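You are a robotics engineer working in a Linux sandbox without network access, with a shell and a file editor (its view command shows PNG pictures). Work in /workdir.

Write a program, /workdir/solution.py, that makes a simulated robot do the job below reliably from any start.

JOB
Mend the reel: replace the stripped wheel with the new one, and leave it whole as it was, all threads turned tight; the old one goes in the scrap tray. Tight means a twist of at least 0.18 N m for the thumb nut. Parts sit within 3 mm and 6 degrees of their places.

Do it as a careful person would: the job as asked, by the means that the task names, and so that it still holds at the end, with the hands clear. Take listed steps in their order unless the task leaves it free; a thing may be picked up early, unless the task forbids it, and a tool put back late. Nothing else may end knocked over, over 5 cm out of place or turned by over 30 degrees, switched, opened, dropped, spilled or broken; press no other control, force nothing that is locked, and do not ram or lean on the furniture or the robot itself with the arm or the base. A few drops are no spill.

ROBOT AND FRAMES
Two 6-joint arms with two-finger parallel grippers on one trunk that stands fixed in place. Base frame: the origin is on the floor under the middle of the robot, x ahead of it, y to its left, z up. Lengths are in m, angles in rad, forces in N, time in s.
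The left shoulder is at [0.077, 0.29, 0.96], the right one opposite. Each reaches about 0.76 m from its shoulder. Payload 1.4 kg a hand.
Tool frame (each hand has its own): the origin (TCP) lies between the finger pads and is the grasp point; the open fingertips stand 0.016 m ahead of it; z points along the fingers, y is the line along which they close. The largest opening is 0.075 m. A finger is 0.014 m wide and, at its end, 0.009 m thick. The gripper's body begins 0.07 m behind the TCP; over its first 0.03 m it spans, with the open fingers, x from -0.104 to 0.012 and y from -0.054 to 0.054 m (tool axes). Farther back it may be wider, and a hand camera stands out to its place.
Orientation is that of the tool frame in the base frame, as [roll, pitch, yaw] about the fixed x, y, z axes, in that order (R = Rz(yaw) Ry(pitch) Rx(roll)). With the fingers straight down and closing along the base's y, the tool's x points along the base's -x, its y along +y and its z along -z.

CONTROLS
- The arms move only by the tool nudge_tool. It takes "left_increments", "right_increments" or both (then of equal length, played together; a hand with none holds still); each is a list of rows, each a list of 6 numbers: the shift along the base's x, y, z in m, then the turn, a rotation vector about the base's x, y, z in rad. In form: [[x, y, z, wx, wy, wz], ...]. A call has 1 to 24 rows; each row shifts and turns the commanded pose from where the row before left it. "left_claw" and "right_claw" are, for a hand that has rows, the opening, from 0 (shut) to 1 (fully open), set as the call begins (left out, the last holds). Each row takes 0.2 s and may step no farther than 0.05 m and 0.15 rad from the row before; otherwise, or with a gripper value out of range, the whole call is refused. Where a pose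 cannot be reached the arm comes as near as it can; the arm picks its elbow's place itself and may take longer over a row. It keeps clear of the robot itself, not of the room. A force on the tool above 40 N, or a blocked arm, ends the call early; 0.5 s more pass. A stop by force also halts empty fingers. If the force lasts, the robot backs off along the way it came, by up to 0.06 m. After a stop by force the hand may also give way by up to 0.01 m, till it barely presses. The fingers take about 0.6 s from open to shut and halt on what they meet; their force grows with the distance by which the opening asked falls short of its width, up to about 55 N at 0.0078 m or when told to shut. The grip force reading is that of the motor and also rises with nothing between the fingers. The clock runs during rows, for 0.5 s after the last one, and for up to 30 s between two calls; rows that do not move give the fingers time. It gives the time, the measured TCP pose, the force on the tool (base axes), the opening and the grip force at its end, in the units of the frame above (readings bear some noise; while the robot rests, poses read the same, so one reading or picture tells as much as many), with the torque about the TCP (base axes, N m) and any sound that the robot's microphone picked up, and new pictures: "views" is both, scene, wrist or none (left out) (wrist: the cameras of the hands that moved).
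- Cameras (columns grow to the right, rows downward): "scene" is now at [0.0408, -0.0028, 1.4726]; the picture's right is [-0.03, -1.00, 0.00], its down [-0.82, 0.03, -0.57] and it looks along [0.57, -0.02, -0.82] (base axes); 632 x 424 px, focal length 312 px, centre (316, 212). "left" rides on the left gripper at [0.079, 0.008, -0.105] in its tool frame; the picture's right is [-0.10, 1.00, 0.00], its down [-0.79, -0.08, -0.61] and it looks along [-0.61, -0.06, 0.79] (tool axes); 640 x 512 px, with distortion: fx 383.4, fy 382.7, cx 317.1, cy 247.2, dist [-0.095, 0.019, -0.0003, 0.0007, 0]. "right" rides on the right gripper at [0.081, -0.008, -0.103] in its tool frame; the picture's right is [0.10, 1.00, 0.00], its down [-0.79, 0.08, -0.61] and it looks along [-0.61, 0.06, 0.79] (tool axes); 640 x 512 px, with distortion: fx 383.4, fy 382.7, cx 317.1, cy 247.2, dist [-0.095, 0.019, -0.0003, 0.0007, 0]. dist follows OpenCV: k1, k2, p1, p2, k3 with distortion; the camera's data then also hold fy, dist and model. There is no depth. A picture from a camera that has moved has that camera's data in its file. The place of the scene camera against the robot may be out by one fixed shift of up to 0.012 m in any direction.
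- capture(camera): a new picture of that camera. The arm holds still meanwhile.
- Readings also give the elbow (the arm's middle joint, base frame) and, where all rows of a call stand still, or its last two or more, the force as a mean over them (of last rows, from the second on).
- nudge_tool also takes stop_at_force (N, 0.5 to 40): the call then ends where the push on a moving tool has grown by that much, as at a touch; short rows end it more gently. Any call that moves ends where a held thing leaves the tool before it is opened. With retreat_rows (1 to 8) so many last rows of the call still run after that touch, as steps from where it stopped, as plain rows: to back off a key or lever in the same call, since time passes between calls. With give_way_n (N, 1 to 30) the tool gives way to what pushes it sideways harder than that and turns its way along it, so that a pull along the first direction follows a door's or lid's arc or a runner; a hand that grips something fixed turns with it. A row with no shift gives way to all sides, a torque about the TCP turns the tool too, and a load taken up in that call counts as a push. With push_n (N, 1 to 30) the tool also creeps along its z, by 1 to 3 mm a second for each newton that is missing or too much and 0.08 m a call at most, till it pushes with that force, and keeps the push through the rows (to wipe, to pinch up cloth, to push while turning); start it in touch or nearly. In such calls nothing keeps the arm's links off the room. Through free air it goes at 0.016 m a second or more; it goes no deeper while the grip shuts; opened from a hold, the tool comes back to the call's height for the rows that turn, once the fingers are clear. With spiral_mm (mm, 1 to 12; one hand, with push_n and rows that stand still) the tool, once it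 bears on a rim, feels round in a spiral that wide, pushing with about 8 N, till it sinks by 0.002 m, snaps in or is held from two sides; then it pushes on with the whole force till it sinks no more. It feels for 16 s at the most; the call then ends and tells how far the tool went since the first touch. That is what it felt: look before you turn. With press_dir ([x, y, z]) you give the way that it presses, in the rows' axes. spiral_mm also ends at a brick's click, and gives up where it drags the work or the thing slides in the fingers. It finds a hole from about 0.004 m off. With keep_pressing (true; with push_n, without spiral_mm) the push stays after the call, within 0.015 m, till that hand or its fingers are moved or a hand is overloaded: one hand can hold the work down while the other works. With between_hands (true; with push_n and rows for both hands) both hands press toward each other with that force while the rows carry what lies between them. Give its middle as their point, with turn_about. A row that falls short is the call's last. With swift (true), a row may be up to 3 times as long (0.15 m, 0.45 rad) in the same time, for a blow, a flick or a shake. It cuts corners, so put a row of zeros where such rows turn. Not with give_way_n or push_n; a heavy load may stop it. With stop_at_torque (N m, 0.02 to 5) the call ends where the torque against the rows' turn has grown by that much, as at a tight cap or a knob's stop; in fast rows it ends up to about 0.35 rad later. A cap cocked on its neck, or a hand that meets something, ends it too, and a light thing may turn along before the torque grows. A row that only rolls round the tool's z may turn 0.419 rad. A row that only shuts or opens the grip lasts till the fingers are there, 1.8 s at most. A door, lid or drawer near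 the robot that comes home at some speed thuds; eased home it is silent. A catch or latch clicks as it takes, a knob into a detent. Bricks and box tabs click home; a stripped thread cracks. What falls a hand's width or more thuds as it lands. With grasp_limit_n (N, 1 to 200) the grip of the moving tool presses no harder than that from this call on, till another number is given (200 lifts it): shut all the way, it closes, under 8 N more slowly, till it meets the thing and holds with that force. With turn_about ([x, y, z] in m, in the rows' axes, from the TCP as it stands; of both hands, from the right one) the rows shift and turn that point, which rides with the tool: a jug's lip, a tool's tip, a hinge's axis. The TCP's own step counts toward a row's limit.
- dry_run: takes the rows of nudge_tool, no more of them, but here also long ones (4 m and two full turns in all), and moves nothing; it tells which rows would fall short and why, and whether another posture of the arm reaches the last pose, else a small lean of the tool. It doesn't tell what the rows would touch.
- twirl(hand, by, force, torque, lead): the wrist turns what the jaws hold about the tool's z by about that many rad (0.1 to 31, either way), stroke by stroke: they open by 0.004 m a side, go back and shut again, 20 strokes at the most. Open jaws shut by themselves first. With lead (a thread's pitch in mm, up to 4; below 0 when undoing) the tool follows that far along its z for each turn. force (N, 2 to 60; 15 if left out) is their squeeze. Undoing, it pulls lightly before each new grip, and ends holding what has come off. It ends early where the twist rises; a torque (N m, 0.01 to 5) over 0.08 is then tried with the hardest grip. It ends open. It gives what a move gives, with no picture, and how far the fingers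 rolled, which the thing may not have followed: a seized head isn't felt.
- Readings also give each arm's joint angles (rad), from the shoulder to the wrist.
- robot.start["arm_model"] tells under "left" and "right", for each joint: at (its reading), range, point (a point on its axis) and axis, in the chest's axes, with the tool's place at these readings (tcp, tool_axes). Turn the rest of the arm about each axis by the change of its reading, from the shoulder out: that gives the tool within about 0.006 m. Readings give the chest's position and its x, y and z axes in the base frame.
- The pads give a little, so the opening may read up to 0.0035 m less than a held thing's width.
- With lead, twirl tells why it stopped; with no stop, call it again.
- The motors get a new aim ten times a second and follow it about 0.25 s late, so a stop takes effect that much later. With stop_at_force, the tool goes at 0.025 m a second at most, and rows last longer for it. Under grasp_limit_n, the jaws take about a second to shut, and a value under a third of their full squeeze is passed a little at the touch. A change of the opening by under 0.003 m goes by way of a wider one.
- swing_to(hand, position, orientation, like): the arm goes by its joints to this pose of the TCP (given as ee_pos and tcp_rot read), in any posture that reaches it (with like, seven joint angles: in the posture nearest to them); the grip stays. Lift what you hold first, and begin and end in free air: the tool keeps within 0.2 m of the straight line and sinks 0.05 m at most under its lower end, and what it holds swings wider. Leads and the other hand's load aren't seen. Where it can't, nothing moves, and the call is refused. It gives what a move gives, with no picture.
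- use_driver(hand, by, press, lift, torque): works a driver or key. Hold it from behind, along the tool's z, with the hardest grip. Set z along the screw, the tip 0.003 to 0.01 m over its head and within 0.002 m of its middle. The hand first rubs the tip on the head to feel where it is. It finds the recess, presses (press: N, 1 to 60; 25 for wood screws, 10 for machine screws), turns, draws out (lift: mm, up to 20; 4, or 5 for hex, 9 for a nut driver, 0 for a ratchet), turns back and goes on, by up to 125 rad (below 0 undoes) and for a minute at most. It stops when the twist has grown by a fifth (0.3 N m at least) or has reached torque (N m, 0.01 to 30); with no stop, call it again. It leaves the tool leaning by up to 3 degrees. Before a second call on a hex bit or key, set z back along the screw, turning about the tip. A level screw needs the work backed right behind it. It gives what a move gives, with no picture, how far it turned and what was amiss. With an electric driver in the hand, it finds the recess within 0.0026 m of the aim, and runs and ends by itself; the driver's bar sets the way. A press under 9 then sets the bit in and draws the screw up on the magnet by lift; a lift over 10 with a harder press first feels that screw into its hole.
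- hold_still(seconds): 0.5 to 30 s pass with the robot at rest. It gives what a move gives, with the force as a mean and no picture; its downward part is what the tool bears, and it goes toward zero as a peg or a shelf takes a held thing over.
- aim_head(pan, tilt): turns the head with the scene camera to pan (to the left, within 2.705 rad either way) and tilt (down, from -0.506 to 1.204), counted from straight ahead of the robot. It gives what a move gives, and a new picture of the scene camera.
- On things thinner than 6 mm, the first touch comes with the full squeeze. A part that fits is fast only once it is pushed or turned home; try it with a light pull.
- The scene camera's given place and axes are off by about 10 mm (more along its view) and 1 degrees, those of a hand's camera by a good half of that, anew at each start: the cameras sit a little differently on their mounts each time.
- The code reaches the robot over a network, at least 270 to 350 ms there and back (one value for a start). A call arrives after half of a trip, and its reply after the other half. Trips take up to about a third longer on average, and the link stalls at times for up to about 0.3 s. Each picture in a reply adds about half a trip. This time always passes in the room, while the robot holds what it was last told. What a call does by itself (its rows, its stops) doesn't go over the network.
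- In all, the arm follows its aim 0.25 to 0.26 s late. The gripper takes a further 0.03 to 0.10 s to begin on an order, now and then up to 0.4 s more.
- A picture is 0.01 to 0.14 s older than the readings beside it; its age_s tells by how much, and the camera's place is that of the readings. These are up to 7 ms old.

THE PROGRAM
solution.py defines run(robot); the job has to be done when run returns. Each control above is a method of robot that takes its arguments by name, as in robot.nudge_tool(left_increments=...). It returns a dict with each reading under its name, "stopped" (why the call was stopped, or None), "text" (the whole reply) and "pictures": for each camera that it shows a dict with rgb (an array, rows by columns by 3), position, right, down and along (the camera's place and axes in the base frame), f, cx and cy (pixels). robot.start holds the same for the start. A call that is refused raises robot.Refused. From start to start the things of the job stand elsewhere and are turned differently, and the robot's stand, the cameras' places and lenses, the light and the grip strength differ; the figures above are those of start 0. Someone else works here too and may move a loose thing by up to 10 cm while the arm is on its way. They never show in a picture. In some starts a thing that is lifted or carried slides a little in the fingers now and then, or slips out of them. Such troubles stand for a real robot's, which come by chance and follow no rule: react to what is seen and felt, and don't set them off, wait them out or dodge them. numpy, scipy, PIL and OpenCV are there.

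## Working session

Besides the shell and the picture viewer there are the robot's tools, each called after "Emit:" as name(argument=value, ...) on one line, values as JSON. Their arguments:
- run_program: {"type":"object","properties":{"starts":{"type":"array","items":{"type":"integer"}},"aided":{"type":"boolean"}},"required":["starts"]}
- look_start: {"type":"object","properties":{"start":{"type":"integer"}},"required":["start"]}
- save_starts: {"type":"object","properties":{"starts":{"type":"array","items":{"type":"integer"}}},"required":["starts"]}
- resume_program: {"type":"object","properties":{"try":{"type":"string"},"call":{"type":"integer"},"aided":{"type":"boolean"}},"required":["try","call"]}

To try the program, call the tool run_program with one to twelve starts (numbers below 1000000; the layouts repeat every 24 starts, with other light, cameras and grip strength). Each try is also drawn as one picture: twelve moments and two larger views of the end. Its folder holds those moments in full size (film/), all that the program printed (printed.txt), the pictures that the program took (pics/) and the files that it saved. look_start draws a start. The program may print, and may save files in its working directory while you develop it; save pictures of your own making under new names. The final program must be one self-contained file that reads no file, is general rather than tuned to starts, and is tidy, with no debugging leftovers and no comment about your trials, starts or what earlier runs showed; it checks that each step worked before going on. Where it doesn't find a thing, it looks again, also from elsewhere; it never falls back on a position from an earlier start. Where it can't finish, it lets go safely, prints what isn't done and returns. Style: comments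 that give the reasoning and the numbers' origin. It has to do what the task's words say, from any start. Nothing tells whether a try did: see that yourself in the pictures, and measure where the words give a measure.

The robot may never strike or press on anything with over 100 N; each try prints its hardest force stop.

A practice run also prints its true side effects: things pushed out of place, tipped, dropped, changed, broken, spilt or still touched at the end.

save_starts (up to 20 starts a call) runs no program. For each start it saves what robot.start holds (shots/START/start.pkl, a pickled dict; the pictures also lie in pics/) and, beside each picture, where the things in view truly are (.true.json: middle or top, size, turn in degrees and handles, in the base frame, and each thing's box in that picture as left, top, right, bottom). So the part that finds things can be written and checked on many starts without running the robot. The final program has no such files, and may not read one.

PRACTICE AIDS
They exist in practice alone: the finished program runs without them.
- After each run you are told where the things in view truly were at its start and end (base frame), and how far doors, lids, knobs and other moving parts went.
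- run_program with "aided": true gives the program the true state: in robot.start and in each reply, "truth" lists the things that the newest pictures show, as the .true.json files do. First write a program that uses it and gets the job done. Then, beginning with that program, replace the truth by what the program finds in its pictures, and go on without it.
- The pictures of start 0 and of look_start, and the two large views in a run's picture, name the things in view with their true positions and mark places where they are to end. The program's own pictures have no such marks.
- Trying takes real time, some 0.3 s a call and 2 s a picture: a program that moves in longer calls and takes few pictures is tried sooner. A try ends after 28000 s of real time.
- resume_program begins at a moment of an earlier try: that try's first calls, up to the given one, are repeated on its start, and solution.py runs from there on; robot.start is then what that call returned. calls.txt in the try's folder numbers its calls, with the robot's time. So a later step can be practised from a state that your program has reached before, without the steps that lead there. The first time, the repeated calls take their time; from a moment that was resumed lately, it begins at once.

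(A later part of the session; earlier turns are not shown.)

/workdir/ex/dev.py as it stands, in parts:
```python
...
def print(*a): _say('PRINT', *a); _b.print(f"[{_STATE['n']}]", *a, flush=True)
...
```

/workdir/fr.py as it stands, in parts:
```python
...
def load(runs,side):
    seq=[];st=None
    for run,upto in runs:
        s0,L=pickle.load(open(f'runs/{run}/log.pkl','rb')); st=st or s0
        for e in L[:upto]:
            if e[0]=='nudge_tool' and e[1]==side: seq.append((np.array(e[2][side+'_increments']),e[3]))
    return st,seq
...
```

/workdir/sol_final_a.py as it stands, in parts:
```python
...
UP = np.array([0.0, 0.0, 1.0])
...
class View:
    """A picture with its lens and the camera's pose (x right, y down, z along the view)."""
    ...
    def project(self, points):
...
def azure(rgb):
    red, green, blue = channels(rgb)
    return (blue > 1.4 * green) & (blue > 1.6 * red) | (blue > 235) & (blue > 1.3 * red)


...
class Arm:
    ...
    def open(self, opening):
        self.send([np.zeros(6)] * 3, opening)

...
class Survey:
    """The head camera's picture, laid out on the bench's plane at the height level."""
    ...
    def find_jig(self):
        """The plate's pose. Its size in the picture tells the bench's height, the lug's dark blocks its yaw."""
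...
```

```bash
cd /workdir && cat > t44.py <<'EOF'
import re, glob, sys, numpy as np
w = lambda a: (a + 180) % 360 - 180
for d in sorted(sum((glob.glob(f'runs/{b}_start*') for b in sys.argv[1:]), [])):
    try: txt = open(d + '/log.txt').read()
    except OSError: continue
    if 'screw_down' not in txt: continue
    pat = r'\[ *(\d+) [^]]*\] +fit thumb nut +ok .*? at\[([^]]*)\].* T\[([^]]*)\] y(-?\d+) t(\S+)'
    g = lambda t: [(int(a[1]), float(a[2].split()[2]), float(a[3].split()[2]), int(a[4])) for a in re.finditer(pat, t)]
    first, last = g(txt)[:2], g(txt[txt.rindex('] screw_down'):])
    if not last: continue
    steps = [w(b[3] - a[3] + 90) - 90 for a, b in zip(last, last[1:])]
    print(d[5:], 'dyaw %4d' % w(last[-1][3] - first[0][3]), 'put at %4d' % w(last[0][3] - first[0][3]), 'total', sum(steps), 'h0 %.2f h1 %.2f' % (first[0][1], last[-1][1]), 'hput %.1f' % last[0][1], ' '.join(f'{x[2]-809:.0f}' for x in last))
EOF
python t44.py 027 030 031
```

```text
027_start1015 dyaw    7 put at   36 total -2189 h0 61.76 h1 61.39 hput 69.3 8 8 7 7 6 6 5 4 4 3 2 2 1 1 0
027_start1016 dyaw    5 put at   35 total -2190 h0 61.85 h1 61.49 hput 69.7 8 8 7 7 6 6 5 4 4 3 2 2 1 1 0
027_start1017 dyaw    6 put at   34 total -2188 h0 61.89 h1 61.59 hput 69.5 8 8 7 7 6 6 5 4 4 3 2 2 1 1 0
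027_start1018 dyaw -172 put at -147 total -2185 h0 61.63 h1 61.56 hput 69.2 8 8 7 7 6 6 5 4 4 3 2 2 1 1 0
027_start1019 dyaw    4 put at   35 total -2191 h0 62.01 h1 61.56 hput 69.5 8 8 7 7 6 6 5 4 4 3 2 2 1 1 0
027_start1020 dyaw    5 put at   32 total -2187 h0 61.69 h1 61.33 hput 69.0 8 8 7 7 6 6 5 4 4 3 2 2 1 1 0
027_start1021 dyaw -177 put at -149 total -2188 h0 61.51 h1 61.12 hput 69.2 8 8 7 7 6 6 5 4 4 3 2 2 1 1 0
027_start1022 dyaw    7 put at   35 total -2188 h0 61.66 h1 61.37 hput 69.4 8 8 7 7 6 6 5 4 4 3 2 2 1 1 0
027_start1023 dyaw    7 put at   36 total -2189 h0 61.71 h1 61.28 hput 68.7 8 8 7 7 6 6 5 4 4 3 2 2 1 1 0
027_start1024 dyaw    5 put at   35 total -2190 h0 61.72 h1 61.33 hput 69.0 8 8 7 7 6 6 5 4 4 3 2 2 1 1 0
027_start1025 dyaw    8 put at   38 total -2190 h0 61.86 h1 61.39 hput 68.9 8 8 7 7 6 6 5 4 4 3 2 2 1 1 0
027_start1026 dyaw  -43 put at  -12 total -2191 h0 61.35 h1 61.73 hput 68.7 8 8 7 7 6 6 5 5 4 4 3 2 2 1 1 0
030_start1051 dyaw    6 put at   35 total -2189 h0 61.69 h1 61.55 hput 69.1 8 8 7 7 6 6 5 4 4 3 2 2 1 1 0
030_start1052 dyaw  -51 put at  -22 total -2189 h0 61.50 h1 61.25 hput 69.2 8 8 8 7 7 6 6 5 5 4 4 3 3 3 2 2 1 1 0
030_start1053 dyaw   10 put at   39 total -2189 h0 61.82 h1 61.25 hput 69.1 8 8 7 7 6 6 5 4 4 3 2 2 1 1 0
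030_start1054 dyaw  -37 put at   -8 total -2189 h0 61.41 h1 61.75 hput 69.2 8 8 7 7 6 6 5 5 4 4 3 2 2 1 1 0
030_start1055 dyaw    5 put at   34 total -2189 h0 61.55 h1 61.37 hput 68.7 8 8 7 7 6 6 5 4 4 3 2 2 1 1 0
030_start1056 dyaw  -51 put at  -19 total -2192 h0 61.49 h1 60.87 hput 69.3 8 8 8 7 7 7 6 6 6 5 5 4 4 4 3 3 3 2 2 2 1 1 1 0 0
030_start1057 dyaw  -42 put at   -8 total -2194 h0 61.36 h1 61.24 hput 69.0 8 8 7 7 6 6 5 5 4 4 3 2 2 1 1 0
030_start1058 dyaw    7 put at   34 total -2187 h0 61.39 h1 61.57 hput 69.3 8 8 7 7 6 6 5 4 4 3 2 2 1 1 0
030_start1059 dyaw    7 put at   37 total -2190 h0 61.58 h1 61.75 hput 69.3 8 8 7 7 6 6 5 4 4 3 2 2 1 1 0
030_start1060 dyaw    2 put at   33 total -2191 h0 61.88 h1 61.54 hput 68.9 8 8 7 7 6 6 5 4 4 3 2 2 1 1 0
030_start1061 dyaw    5 put at   35 total -2190 h0 61.80 h1 62.18 hput 68.7 8 8 7 7 6 6 5 4 4 3 2 2 1 1 0
030_start1062 dyaw  -31 put at    1 total -2192 h0 61.85 h1 61.77 hput 69.2 8 8 7 7 6 6 5 5 4 4 3 2 2 1 1 0
031_start1063 dyaw    6 put at   36 total -2190 h0 61.81 h1 61.50 hput 69.2 8 8 7 7 6 6 5 4 4 3 2 2 1 1 0
031_start1064 dyaw    7 put at   35 total -2188 h0 61.79 h1 61.19 hput 69.3 8 8 7 7 6 6 5 4 4 3 2 2 1 1 0
031_start1065 dyaw    4 put at   33 total -2189 h0 61.64 h1 61.17 hput 68.6 8 8 7 7 6 6 5 4 4 3 2 2 1 1 0
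031_start1066 dyaw    6 put at   35 total -2189 h0 61.74 h1 61.80 hput 69.0 8 8 7 7 6 6 5 4 4 3 2 2 1 1 0
031_start1067 dyaw -176 put at -149 total -2187 h0 61.80 h1 61.61 hput 68.8 8 8 7 7 6 6 5 4 4 3 2 2 1 1 0
031_start1068 dyaw    5 put at   32 total -2187 h0 61.72 h1 61.55 hput 69.0 8 8 7 7 6 6 5 4 4 3 2 2 1 1 0
031_start1069 dyaw    5 put at   33 total -2188 h0 61.50 h1 61.28 hput 68.7 8 8 7 7 6 6 5 4 4 3 2 2 1 1 0
031_start1070 dyaw   20 put at   46 total -2186 h0 61.66 h1 61.38 hput 69.0 8 8 7 7 6 6 5 4 4 3 2 2 1 1 0
031_start1071 dyaw    6 put at   35 total -2189 h0 61.90 h1 61.57 hput 69.5 8 8 7 7 6 6 5 4 4 3 2 2 1 1 0
031_start1072 dyaw    4 put at   34 total -2190 h0 61.63 h1 61.36 hput 69.1 8 8 7 7 6 6 5 4 4 3 2 2 1 1 0
031_start1073 dyaw   10 put at   36 total -2186 h0 61.61 h1 61.68 hput 69.0 8 8 7 7 6 6 5 4 4 3 2 2 1 1 0
031_start1074 dyaw  -43 put at  -16 total -2187 h0 61.49 h1 61.83 hput 68.6 8 8 7 7 7 6 6 5 5 4 4 3 3 3 2 2 1 1 0
```

Emit:
run_program(starts=[2028,2029,2030,2031,2032,2033,2034,2035,2036,2037,2038,2039], aided=false)

```text
start 2028: the program ran to its end; ended at 946 s after 393 calls; force stops 0; side effects: none; picture: runs/033_start2028/film.png
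truly, at the start (base frame, m): reel case middle [0.501, -0.07, 0.785], turned -90.0 degrees; new wheel middle [0.401, -0.07, 0.752], turned 117.0 degrees; reel lid middle [0.49, -0.07, 0.79], turned -90.0 degrees; thumb nut middle [0.49, -0.07, 0.809], turned -90.0 degrees; scrap tray top [0.6, 0.12, 0.744], turned -90.0 degrees; scrap tray middle [0.6, 0.12, 0.755], turned -90.0 degrees
truly, at the end (base frame, m): reel case middle [0.501, -0.069, 0.785], turned -92.0 degrees; reel lid middle [0.49, -0.068, 0.79], turned -89.0 degrees; thumb nut middle [0.49, -0.069, 0.809], turned -73.0 degrees; stripped wheel middle [0.602, 0.121, 0.756], turned -65.0 degrees; scrap tray top [0.6, 0.12, 0.744], turned -90.0 degrees
The reel is mended.

start 2029: the program ran to its end; ended at 871 s after 371 calls; force stops 0; side effects: none; picture: runs/033_start2029/film.png
truly, at the start (base frame, m): reel case middle [0.401, -0.17, 0.785], turned -90.0 degrees; new wheel middle [0.48, -0.322, 0.752], turned 114.0 degrees; reel lid middle [0.39, -0.17, 0.79], turned -90.0 degrees; thumb nut middle [0.39, -0.17, 0.809], turned -90.0 degrees; scrap tray top [0.5, 0.02, 0.744], turned -90.0 degrees; scrap tray middle [0.5, 0.02, 0.755], turned -90.0 degrees; leaflet middle [0.698, -0.24, 0.873], turned -90.0 degrees
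truly, at the end (base frame, m): reel case middle [0.401, -0.169, 0.785], turned -91.0 degrees; new wheel middle [0.389, -0.169, 0.77], turned 127.0 degrees; reel lid middle [0.389, -0.169, 0.79], turned -90.0 degrees; thumb nut middle [0.39, -0.169, 0.809], turned -81.0 degrees; stripped wheel middle [0.498, 0.019, 0.756], turned -73.0 degrees; scrap tray top [0.5, 0.02, 0.744], turned -90.0 degrees
The reel is mended.

start 2030: the program ran to its end; ended at 930 s after 396 calls; force stops 0; side effects: none; picture: runs/033_start2030/film.png
truly, at the start (base frame, m): reel case middle [0.501, -0.07, 0.785], turned -90.0 degrees; new wheel middle [0.526, -0.205, 0.752], turned 30.0 degrees; reel lid middle [0.49, -0.07, 0.79], turned -90.0 degrees; thumb nut middle [0.49, -0.07, 0.809], turned -90.0 degrees; scrap tray top [0.6, 0.12, 0.744], turned -90.0 degrees; scrap tray middle [0.6, 0.12, 0.755], turned -90.0 degrees
truly, at the end (base frame, m): reel case middle [0.501, -0.069, 0.785], turned -92.0 degrees; new wheel middle [0.49, -0.068, 0.77], turned 47.0 degrees; reel lid middle [0.49, -0.068, 0.79], turned -85.0 degrees; thumb nut middle [0.49, -0.069, 0.809], turned -88.0 degrees; stripped wheel middle [0.584, 0.107, 0.756], turned -78.0 degrees; scrap tray top [0.6, 0.12, 0.744], turned -90.0 degrees
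The reel is mended.

start 2031: the program ran to its end; ended at 960 s after 412 calls; force stops 0; side effects: none; picture: runs/033_start2031/film.png
truly, at the start (base frame, m): reel case middle [0.401, -0.17, 0.785], turned -90.0 degrees; new wheel middle [0.418, -0.375, 0.752], turned -134.0 degrees; reel lid middle [0.39, -0.17, 0.79], turned -90.0 degrees; thumb nut middle [0.39, -0.17, 0.809], turned -90.0 degrees; scrap tray top [0.5, 0.02, 0.744], turned -90.0 degrees; scrap tray middle [0.5, 0.02, 0.755], turned -90.0 degrees; leaflet middle [0.625, -0.333, 0.873], turned -92.0 degrees
truly, at the end (base frame, m): reel case middle [0.401, -0.169, 0.785], turned -91.0 degrees; new wheel middle [0.39, -0.169, 0.77], turned -112.0 degrees; reel lid middle [0.39, -0.168, 0.79], turned -87.0 degrees; thumb nut middle [0.39, -0.169, 0.809], turned -86.0 degrees; stripped wheel middle [0.485, 0.01, 0.756], turned -74.0 degrees; scrap tray top [0.5, 0.02, 0.744], turned -90.0 degrees; leaflet middle [0.625, -0.333, 0.873], turned -92.0 degrees
The lid is held up 3 mm above its seat; lining it up again.
The reel is mended.

start 2032: the program ran to its end; ended at 932 s after 392 calls; force stops 0; side effects: none; picture: runs/033_start2032/film.png
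truly, at the start (base frame, m): reel case middle [0.451, -0.17, 0.785], turned -90.0 degrees; new wheel middle [0.488, -0.346, 0.752], turned 115.0 degrees; reel lid middle [0.44, -0.17, 0.79], turned -90.0 degrees; thumb nut middle [0.44, -0.17, 0.809], turned -90.0 degrees; scrap tray top [0.55, 0.02, 0.744], turned -90.0 degrees; scrap tray middle [0.55, 0.02, 0.755], turned -90.0 degrees
truly, at the end (base frame, m): reel case middle [0.451, -0.169, 0.785], turned -91.0 degrees; new wheel middle [0.44, -0.168, 0.77], turned 127.0 degrees; reel lid middle [0.44, -0.168, 0.79], turned -83.0 degrees; thumb nut middle [0.44, -0.169, 0.809], turned -85.0 degrees; stripped wheel middle [0.537, 0.011, 0.756], turned -74.0 degrees; scrap tray top [0.55, 0.02, 0.744], turned -90.0 degrees
Trouble: the lid is not where it was.
The reel is mended.

start 2033: the program ran to its end; ended at 906 s after 388 calls; force stops 0; side effects: none; picture: runs/033_start2033/film.png
truly, at the start (base frame, m): reel case middle [0.501, -0.12, 0.785], turned -90.0 degrees; new wheel middle [0.613, -0.096, 0.752], turned -6.0 degrees; reel lid middle [0.49, -0.12, 0.79], turned -90.0 degrees; thumb nut middle [0.49, -0.12, 0.809], turned -90.0 degrees; scrap tray top [0.6, 0.07, 0.744], turned -90.0 degrees; scrap tray middle [0.6, 0.07, 0.755], turned -90.0 degrees
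truly, at the end (base frame, m): reel case middle [0.501, -0.119, 0.785], turned -92.0 degrees; new wheel middle [0.49, -0.119, 0.77], turned -32.0 degrees; reel lid middle [0.49, -0.119, 0.79], turned -91.0 degrees; thumb nut middle [0.49, -0.119, 0.809], turned -84.0 degrees; stripped wheel middle [0.586, 0.062, 0.756], turned -76.0 degrees; scrap tray top [0.6, 0.07, 0.744], turned -90.0 degrees
The reel is mended.

start 2034: the program ran to its end; ended at 979 s after 412 calls; force stops 0; side effects: none; picture: runs/033_start2034/film.png
truly, at the start (base frame, m): reel case middle [0.501, 0.03, 0.785], turned -90.0 degrees; new wheel middle [0.576, -0.165, 0.752], turned 174.0 degrees; reel lid middle [0.49, 0.03, 0.79], turned -90.0 degrees; thumb nut middle [0.49, 0.03, 0.809], turned -90.0 degrees; scrap tray top [0.6, 0.22, 0.744], turned -90.0 degrees; scrap tray middle [0.6, 0.22, 0.755], turned -90.0 degrees
truly, at the end (base frame, m): reel case middle [0.501, 0.031, 0.785], turned -92.0 degrees; reel lid middle [0.489, 0.031, 0.79], turned -88.0 degrees; thumb nut middle [0.49, 0.031, 0.809], turned -132.0 degrees; stripped wheel middle [0.586, 0.223, 0.756], turned -65.0 degrees; scrap tray top [0.6, 0.22, 0.744], turned -90.0 degrees
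The reel is mended.

start 2035: the program ran to its end; ended at 937 s after 386 calls; force stops 0; side effects: none; picture: runs/033_start2035/film.png
truly, at the start (base frame, m): reel case middle [0.451, -0.17, 0.785], turned -90.0 degrees; new wheel middle [0.465, -0.35, 0.752], turned -17.0 degrees; reel lid middle [0.44, -0.17, 0.79], turned -90.0 degrees; thumb nut middle [0.44, -0.17, 0.809], turned -90.0 degrees; scrap tray top [0.55, 0.02, 0.744], turned -90.0 degrees; scrap tray middle [0.55, 0.02, 0.755], turned -90.0 degrees
truly, at the end (base frame, m): reel case middle [0.451, -0.169, 0.785], turned -92.0 degrees; new wheel middle [0.44, -0.168, 0.77], turned 8.0 degrees; reel lid middle [0.44, -0.169, 0.79], turned -93.0 degrees; thumb nut middle [0.44, -0.169, 0.809], turned -88.0 degrees; stripped wheel middle [0.546, 0.01, 0.756], turned -74.0 degrees; scrap tray top [0.55, 0.02, 0.744], turned -90.0 degrees
Trouble: the new wheel is not where it was.
The reel is mended.

start 2036: the program ran to its end; ended at 1011 s after 435 calls; force stops 0; side effects: none; picture: runs/033_start2036/film.png
truly, at the start (base frame, m): reel case middle [0.501, 0.03, 0.785], turned -90.0 degrees; new wheel middle [0.623, 0.092, 0.752], turned 156.0 degrees; reel lid middle [0.49, 0.03, 0.79], turned -90.0 degrees; thumb nut middle [0.49, 0.03, 0.809], turned -90.0 degrees; scrap tray top [0.6, 0.22, 0.744], turned -90.0 degrees; scrap tray middle [0.6, 0.22, 0.755], turned -90.0 degrees
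truly, at the end (base frame, m): reel case middle [0.501, 0.031, 0.785], turned -92.0 degrees; reel lid middle [0.49, 0.032, 0.79], turned -94.0 degrees; thumb nut middle [0.49, 0.031, 0.809], turned -150.0 degrees; stripped wheel middle [0.583, 0.222, 0.756], turned -67.0 degrees; scrap tray top [0.6, 0.22, 0.744], turned -90.0 degrees
The reel is mended.

start 2037: the program ran to its end; ended at 914 s after 376 calls; force stops 0; side effects: none; picture: runs/033_start2037/film.png
truly, at the start (base frame, m): reel case middle [0.501, -0.17, 0.785], turned -90.0 degrees; new wheel middle [0.587, -0.262, 0.752], turned 101.0 degrees; reel lid middle [0.49, -0.17, 0.79], turned -90.0 degrees; thumb nut middle [0.49, -0.17, 0.809], turned -90.0 degrees; scrap tray top [0.6, 0.02, 0.744], turned -90.0 degrees; scrap tray middle [0.6, 0.02, 0.755], turned -90.0 degrees
truly, at the end (base frame, m): reel case middle [0.501, -0.169, 0.785], turned -91.0 degrees; new wheel middle [0.49, -0.168, 0.77], turned 109.0 degrees; reel lid middle [0.49, -0.169, 0.79], turned -91.0 degrees; thumb nut middle [0.49, -0.169, 0.809], turned -84.0 degrees; stripped wheel middle [0.578, 0.006, 0.756], turned -77.0 degrees; scrap tray top [0.6, 0.02, 0.744], turned -90.0 degrees
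The reel is mended.

start 2038: the program ran to its end; ended at 1024 s after 463 calls; force stops 0; side effects: none; picture: runs/033_start2038/film.png
truly, at the start (base frame, m): reel case middle [0.501, -0.07, 0.785], turned -90.0 degrees; new wheel middle [0.502, -0.266, 0.752], turned 125.0 degrees; reel lid middle [0.49, -0.07, 0.79], turned -90.0 degrees; thumb nut middle [0.49, -0.07, 0.809], turned -90.0 degrees; scrap tray top [0.6, 0.12, 0.744], turned -90.0 degrees; scrap tray middle [0.6, 0.12, 0.755], turned -90.0 degrees
truly, at the end (base frame, m): reel case middle [0.501, -0.069, 0.785], turned -92.0 degrees; reel lid middle [0.49, -0.068, 0.79], turned -90.0 degrees; thumb nut middle [0.49, -0.069, 0.809], turned -127.0 degrees; stripped wheel middle [0.6, 0.12, 0.756], turned -66.0 degrees; scrap tray top [0.6, 0.12, 0.744], turned -90.0 degrees
The new wheel is held up 58 mm above its seat; lining it up again.
The thumb nut is held up 5 mm above its seat; lining it up again.
The reel is mended.

start 2039: the program ran to its end; ended at 921 s after 387 calls; force stops 0; side effects: none; picture: runs/033_start2039/film.png
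truly, at the start (base frame, m): reel case middle [0.451, -0.17, 0.785], turned -90.0 degrees; new wheel middle [0.511, -0.324, 0.752], turned -98.0 degrees; reel lid middle [0.44, -0.17, 0.79], turned -90.0 degrees; thumb nut middle [0.44, -0.17, 0.809], turned -90.0 degrees; scrap tray top [0.55, 0.02, 0.744], turned -90.0 degrees; scrap tray middle [0.55, 0.02, 0.755], turned -90.0 degrees
truly, at the end (base frame, m): reel case middle [0.451, -0.169, 0.785], turned -92.0 degrees; new wheel middle [0.439, -0.168, 0.77], turned -73.0 degrees; reel lid middle [0.439, -0.169, 0.79], turned -90.0 degrees; thumb nut middle [0.44, -0.169, 0.809], turned -86.0 degrees; stripped wheel middle [0.527, 0.005, 0.756], turned -74.0 degrees; scrap tray top [0.55, 0.02, 0.744], turned -90.0 degrees
The reel is mended.
```

```bash
cd /workdir; ls runs/032_start2016/pics | grep -c png; ls runs/032_start2016/pics | grep scene.png; ls runs/032_start2016/pics | tail -4; ls runs/032_start2016/film
```

```text
96
000_scene.png
004_scene.png
014_scene.png
205_scene.png
234_scene.png
268_scene.png
316_scene.png
361_scene.png
549_left.json
549_left.png
562_left.json
562_left.png
00_0s.png
01_31s.png
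02_83s.png
03_125s.png
04_201s.png
05_289s.png
06_433s.png
07_569s.png
08_677s.png
09_794s.png
10_987s.png
11_1111s.png
```

```bash
cd /workdir && cat > t45.py <<'EOF'
import glob, json, cv2, numpy as np
from lib import *
tiles = []
for d in sorted(glob.glob('runs/032_start*') + glob.glob('runs/033_start*')):
    best = None
    files = sorted(glob.glob(d + '/pics/*_scene.png'))
    def pic(f):
        p = json.load(open(f[:-4] + '.json')); p = p.get('camera', p); p['rgb'] = cv2.imread(f)[..., ::-1]; return p
    jig = next(j for j in (Survey(pic(f), 0.75).find_jig() for f in files[1:]) if j is not None)
    for f in files[2:]:
        v = View(pic(f)); c = v.project(jig[:3, 3] + 0.03 * UP).astype(int)
        crop = v.rgb[c[1] - 26:c[1] + 26, c[0] - 26:c[0] + 26]
        n = azure(crop[14:-14, 14:-14]).sum()
        if best is None or n > best[0]: best = n, crop
    a = cv2.resize(np.uint8(best[1][..., ::-1]), (156, 156), interpolation=cv2.INTER_CUBIC)
    cv2.putText(a, d[-4:], (3, 14), 0, 0.5, (0, 255, 255), 1)
    tiles.append(a)
cv2.imwrite('wheel_in.png', np.vstack([np.hstack(tiles[i:i + 8]) for i in range(0, 24, 8)]))
EOF
python t45.py; cmp solution.py sol_final_a.py && cmp solution.py runs/033_start2039/solution.py && echo same; cat runs/03[23]_start*/printed.txt | sed 's/[0-9]* mm/N mm/' | sort | uniq -c; for d in runs/03[23]_start*; do grep -l "Trouble" $d/printed.txt; done | wc -l;  for d in runs/03[23]_start*; do grep -l "held up" $d/printed.txt; done | wc -l
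```

```text
same
      1 The lid is held up N mm above its seat; lining it up again.
      1 The new wheel is held up N mm above its seat; lining it up again.
     24 The reel is mended.
      4 The thumb nut is held up N mm above its seat; lining it up again.
      1 Trouble: the lid is not where it was.
      2 Trouble: the new wheel is not where it was.
      2 Trouble: the thumb nut is not where it was.
5
5
```

View /workdir/wheel_in.png

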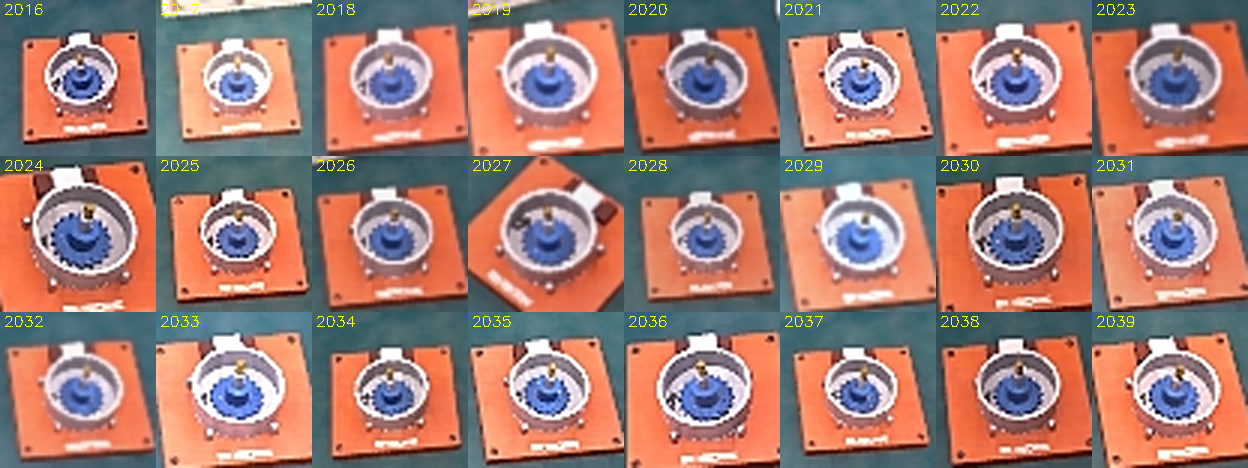

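View /workdir/runs/033_start2038/film.png

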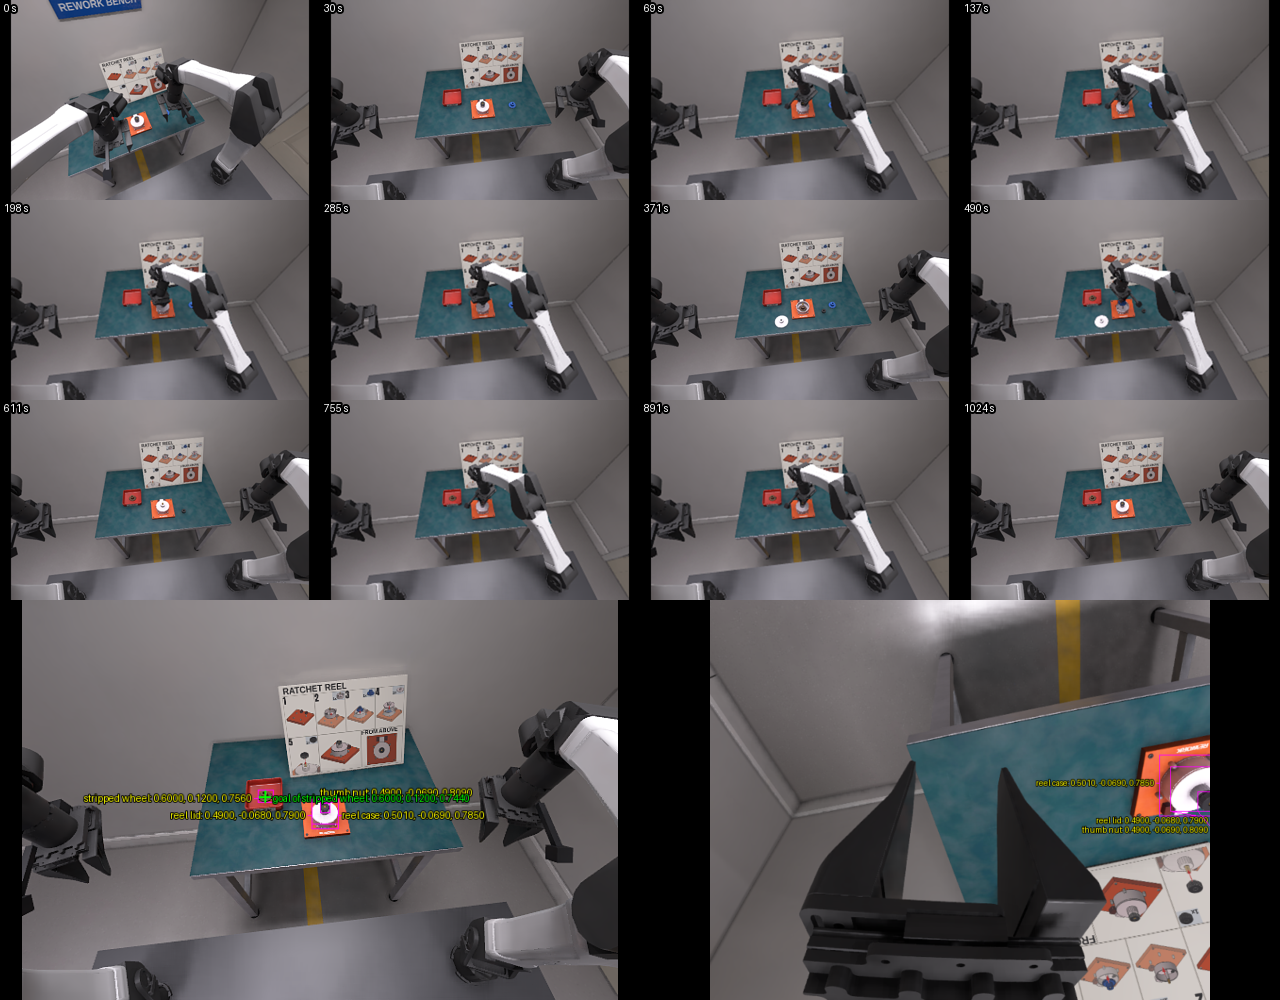

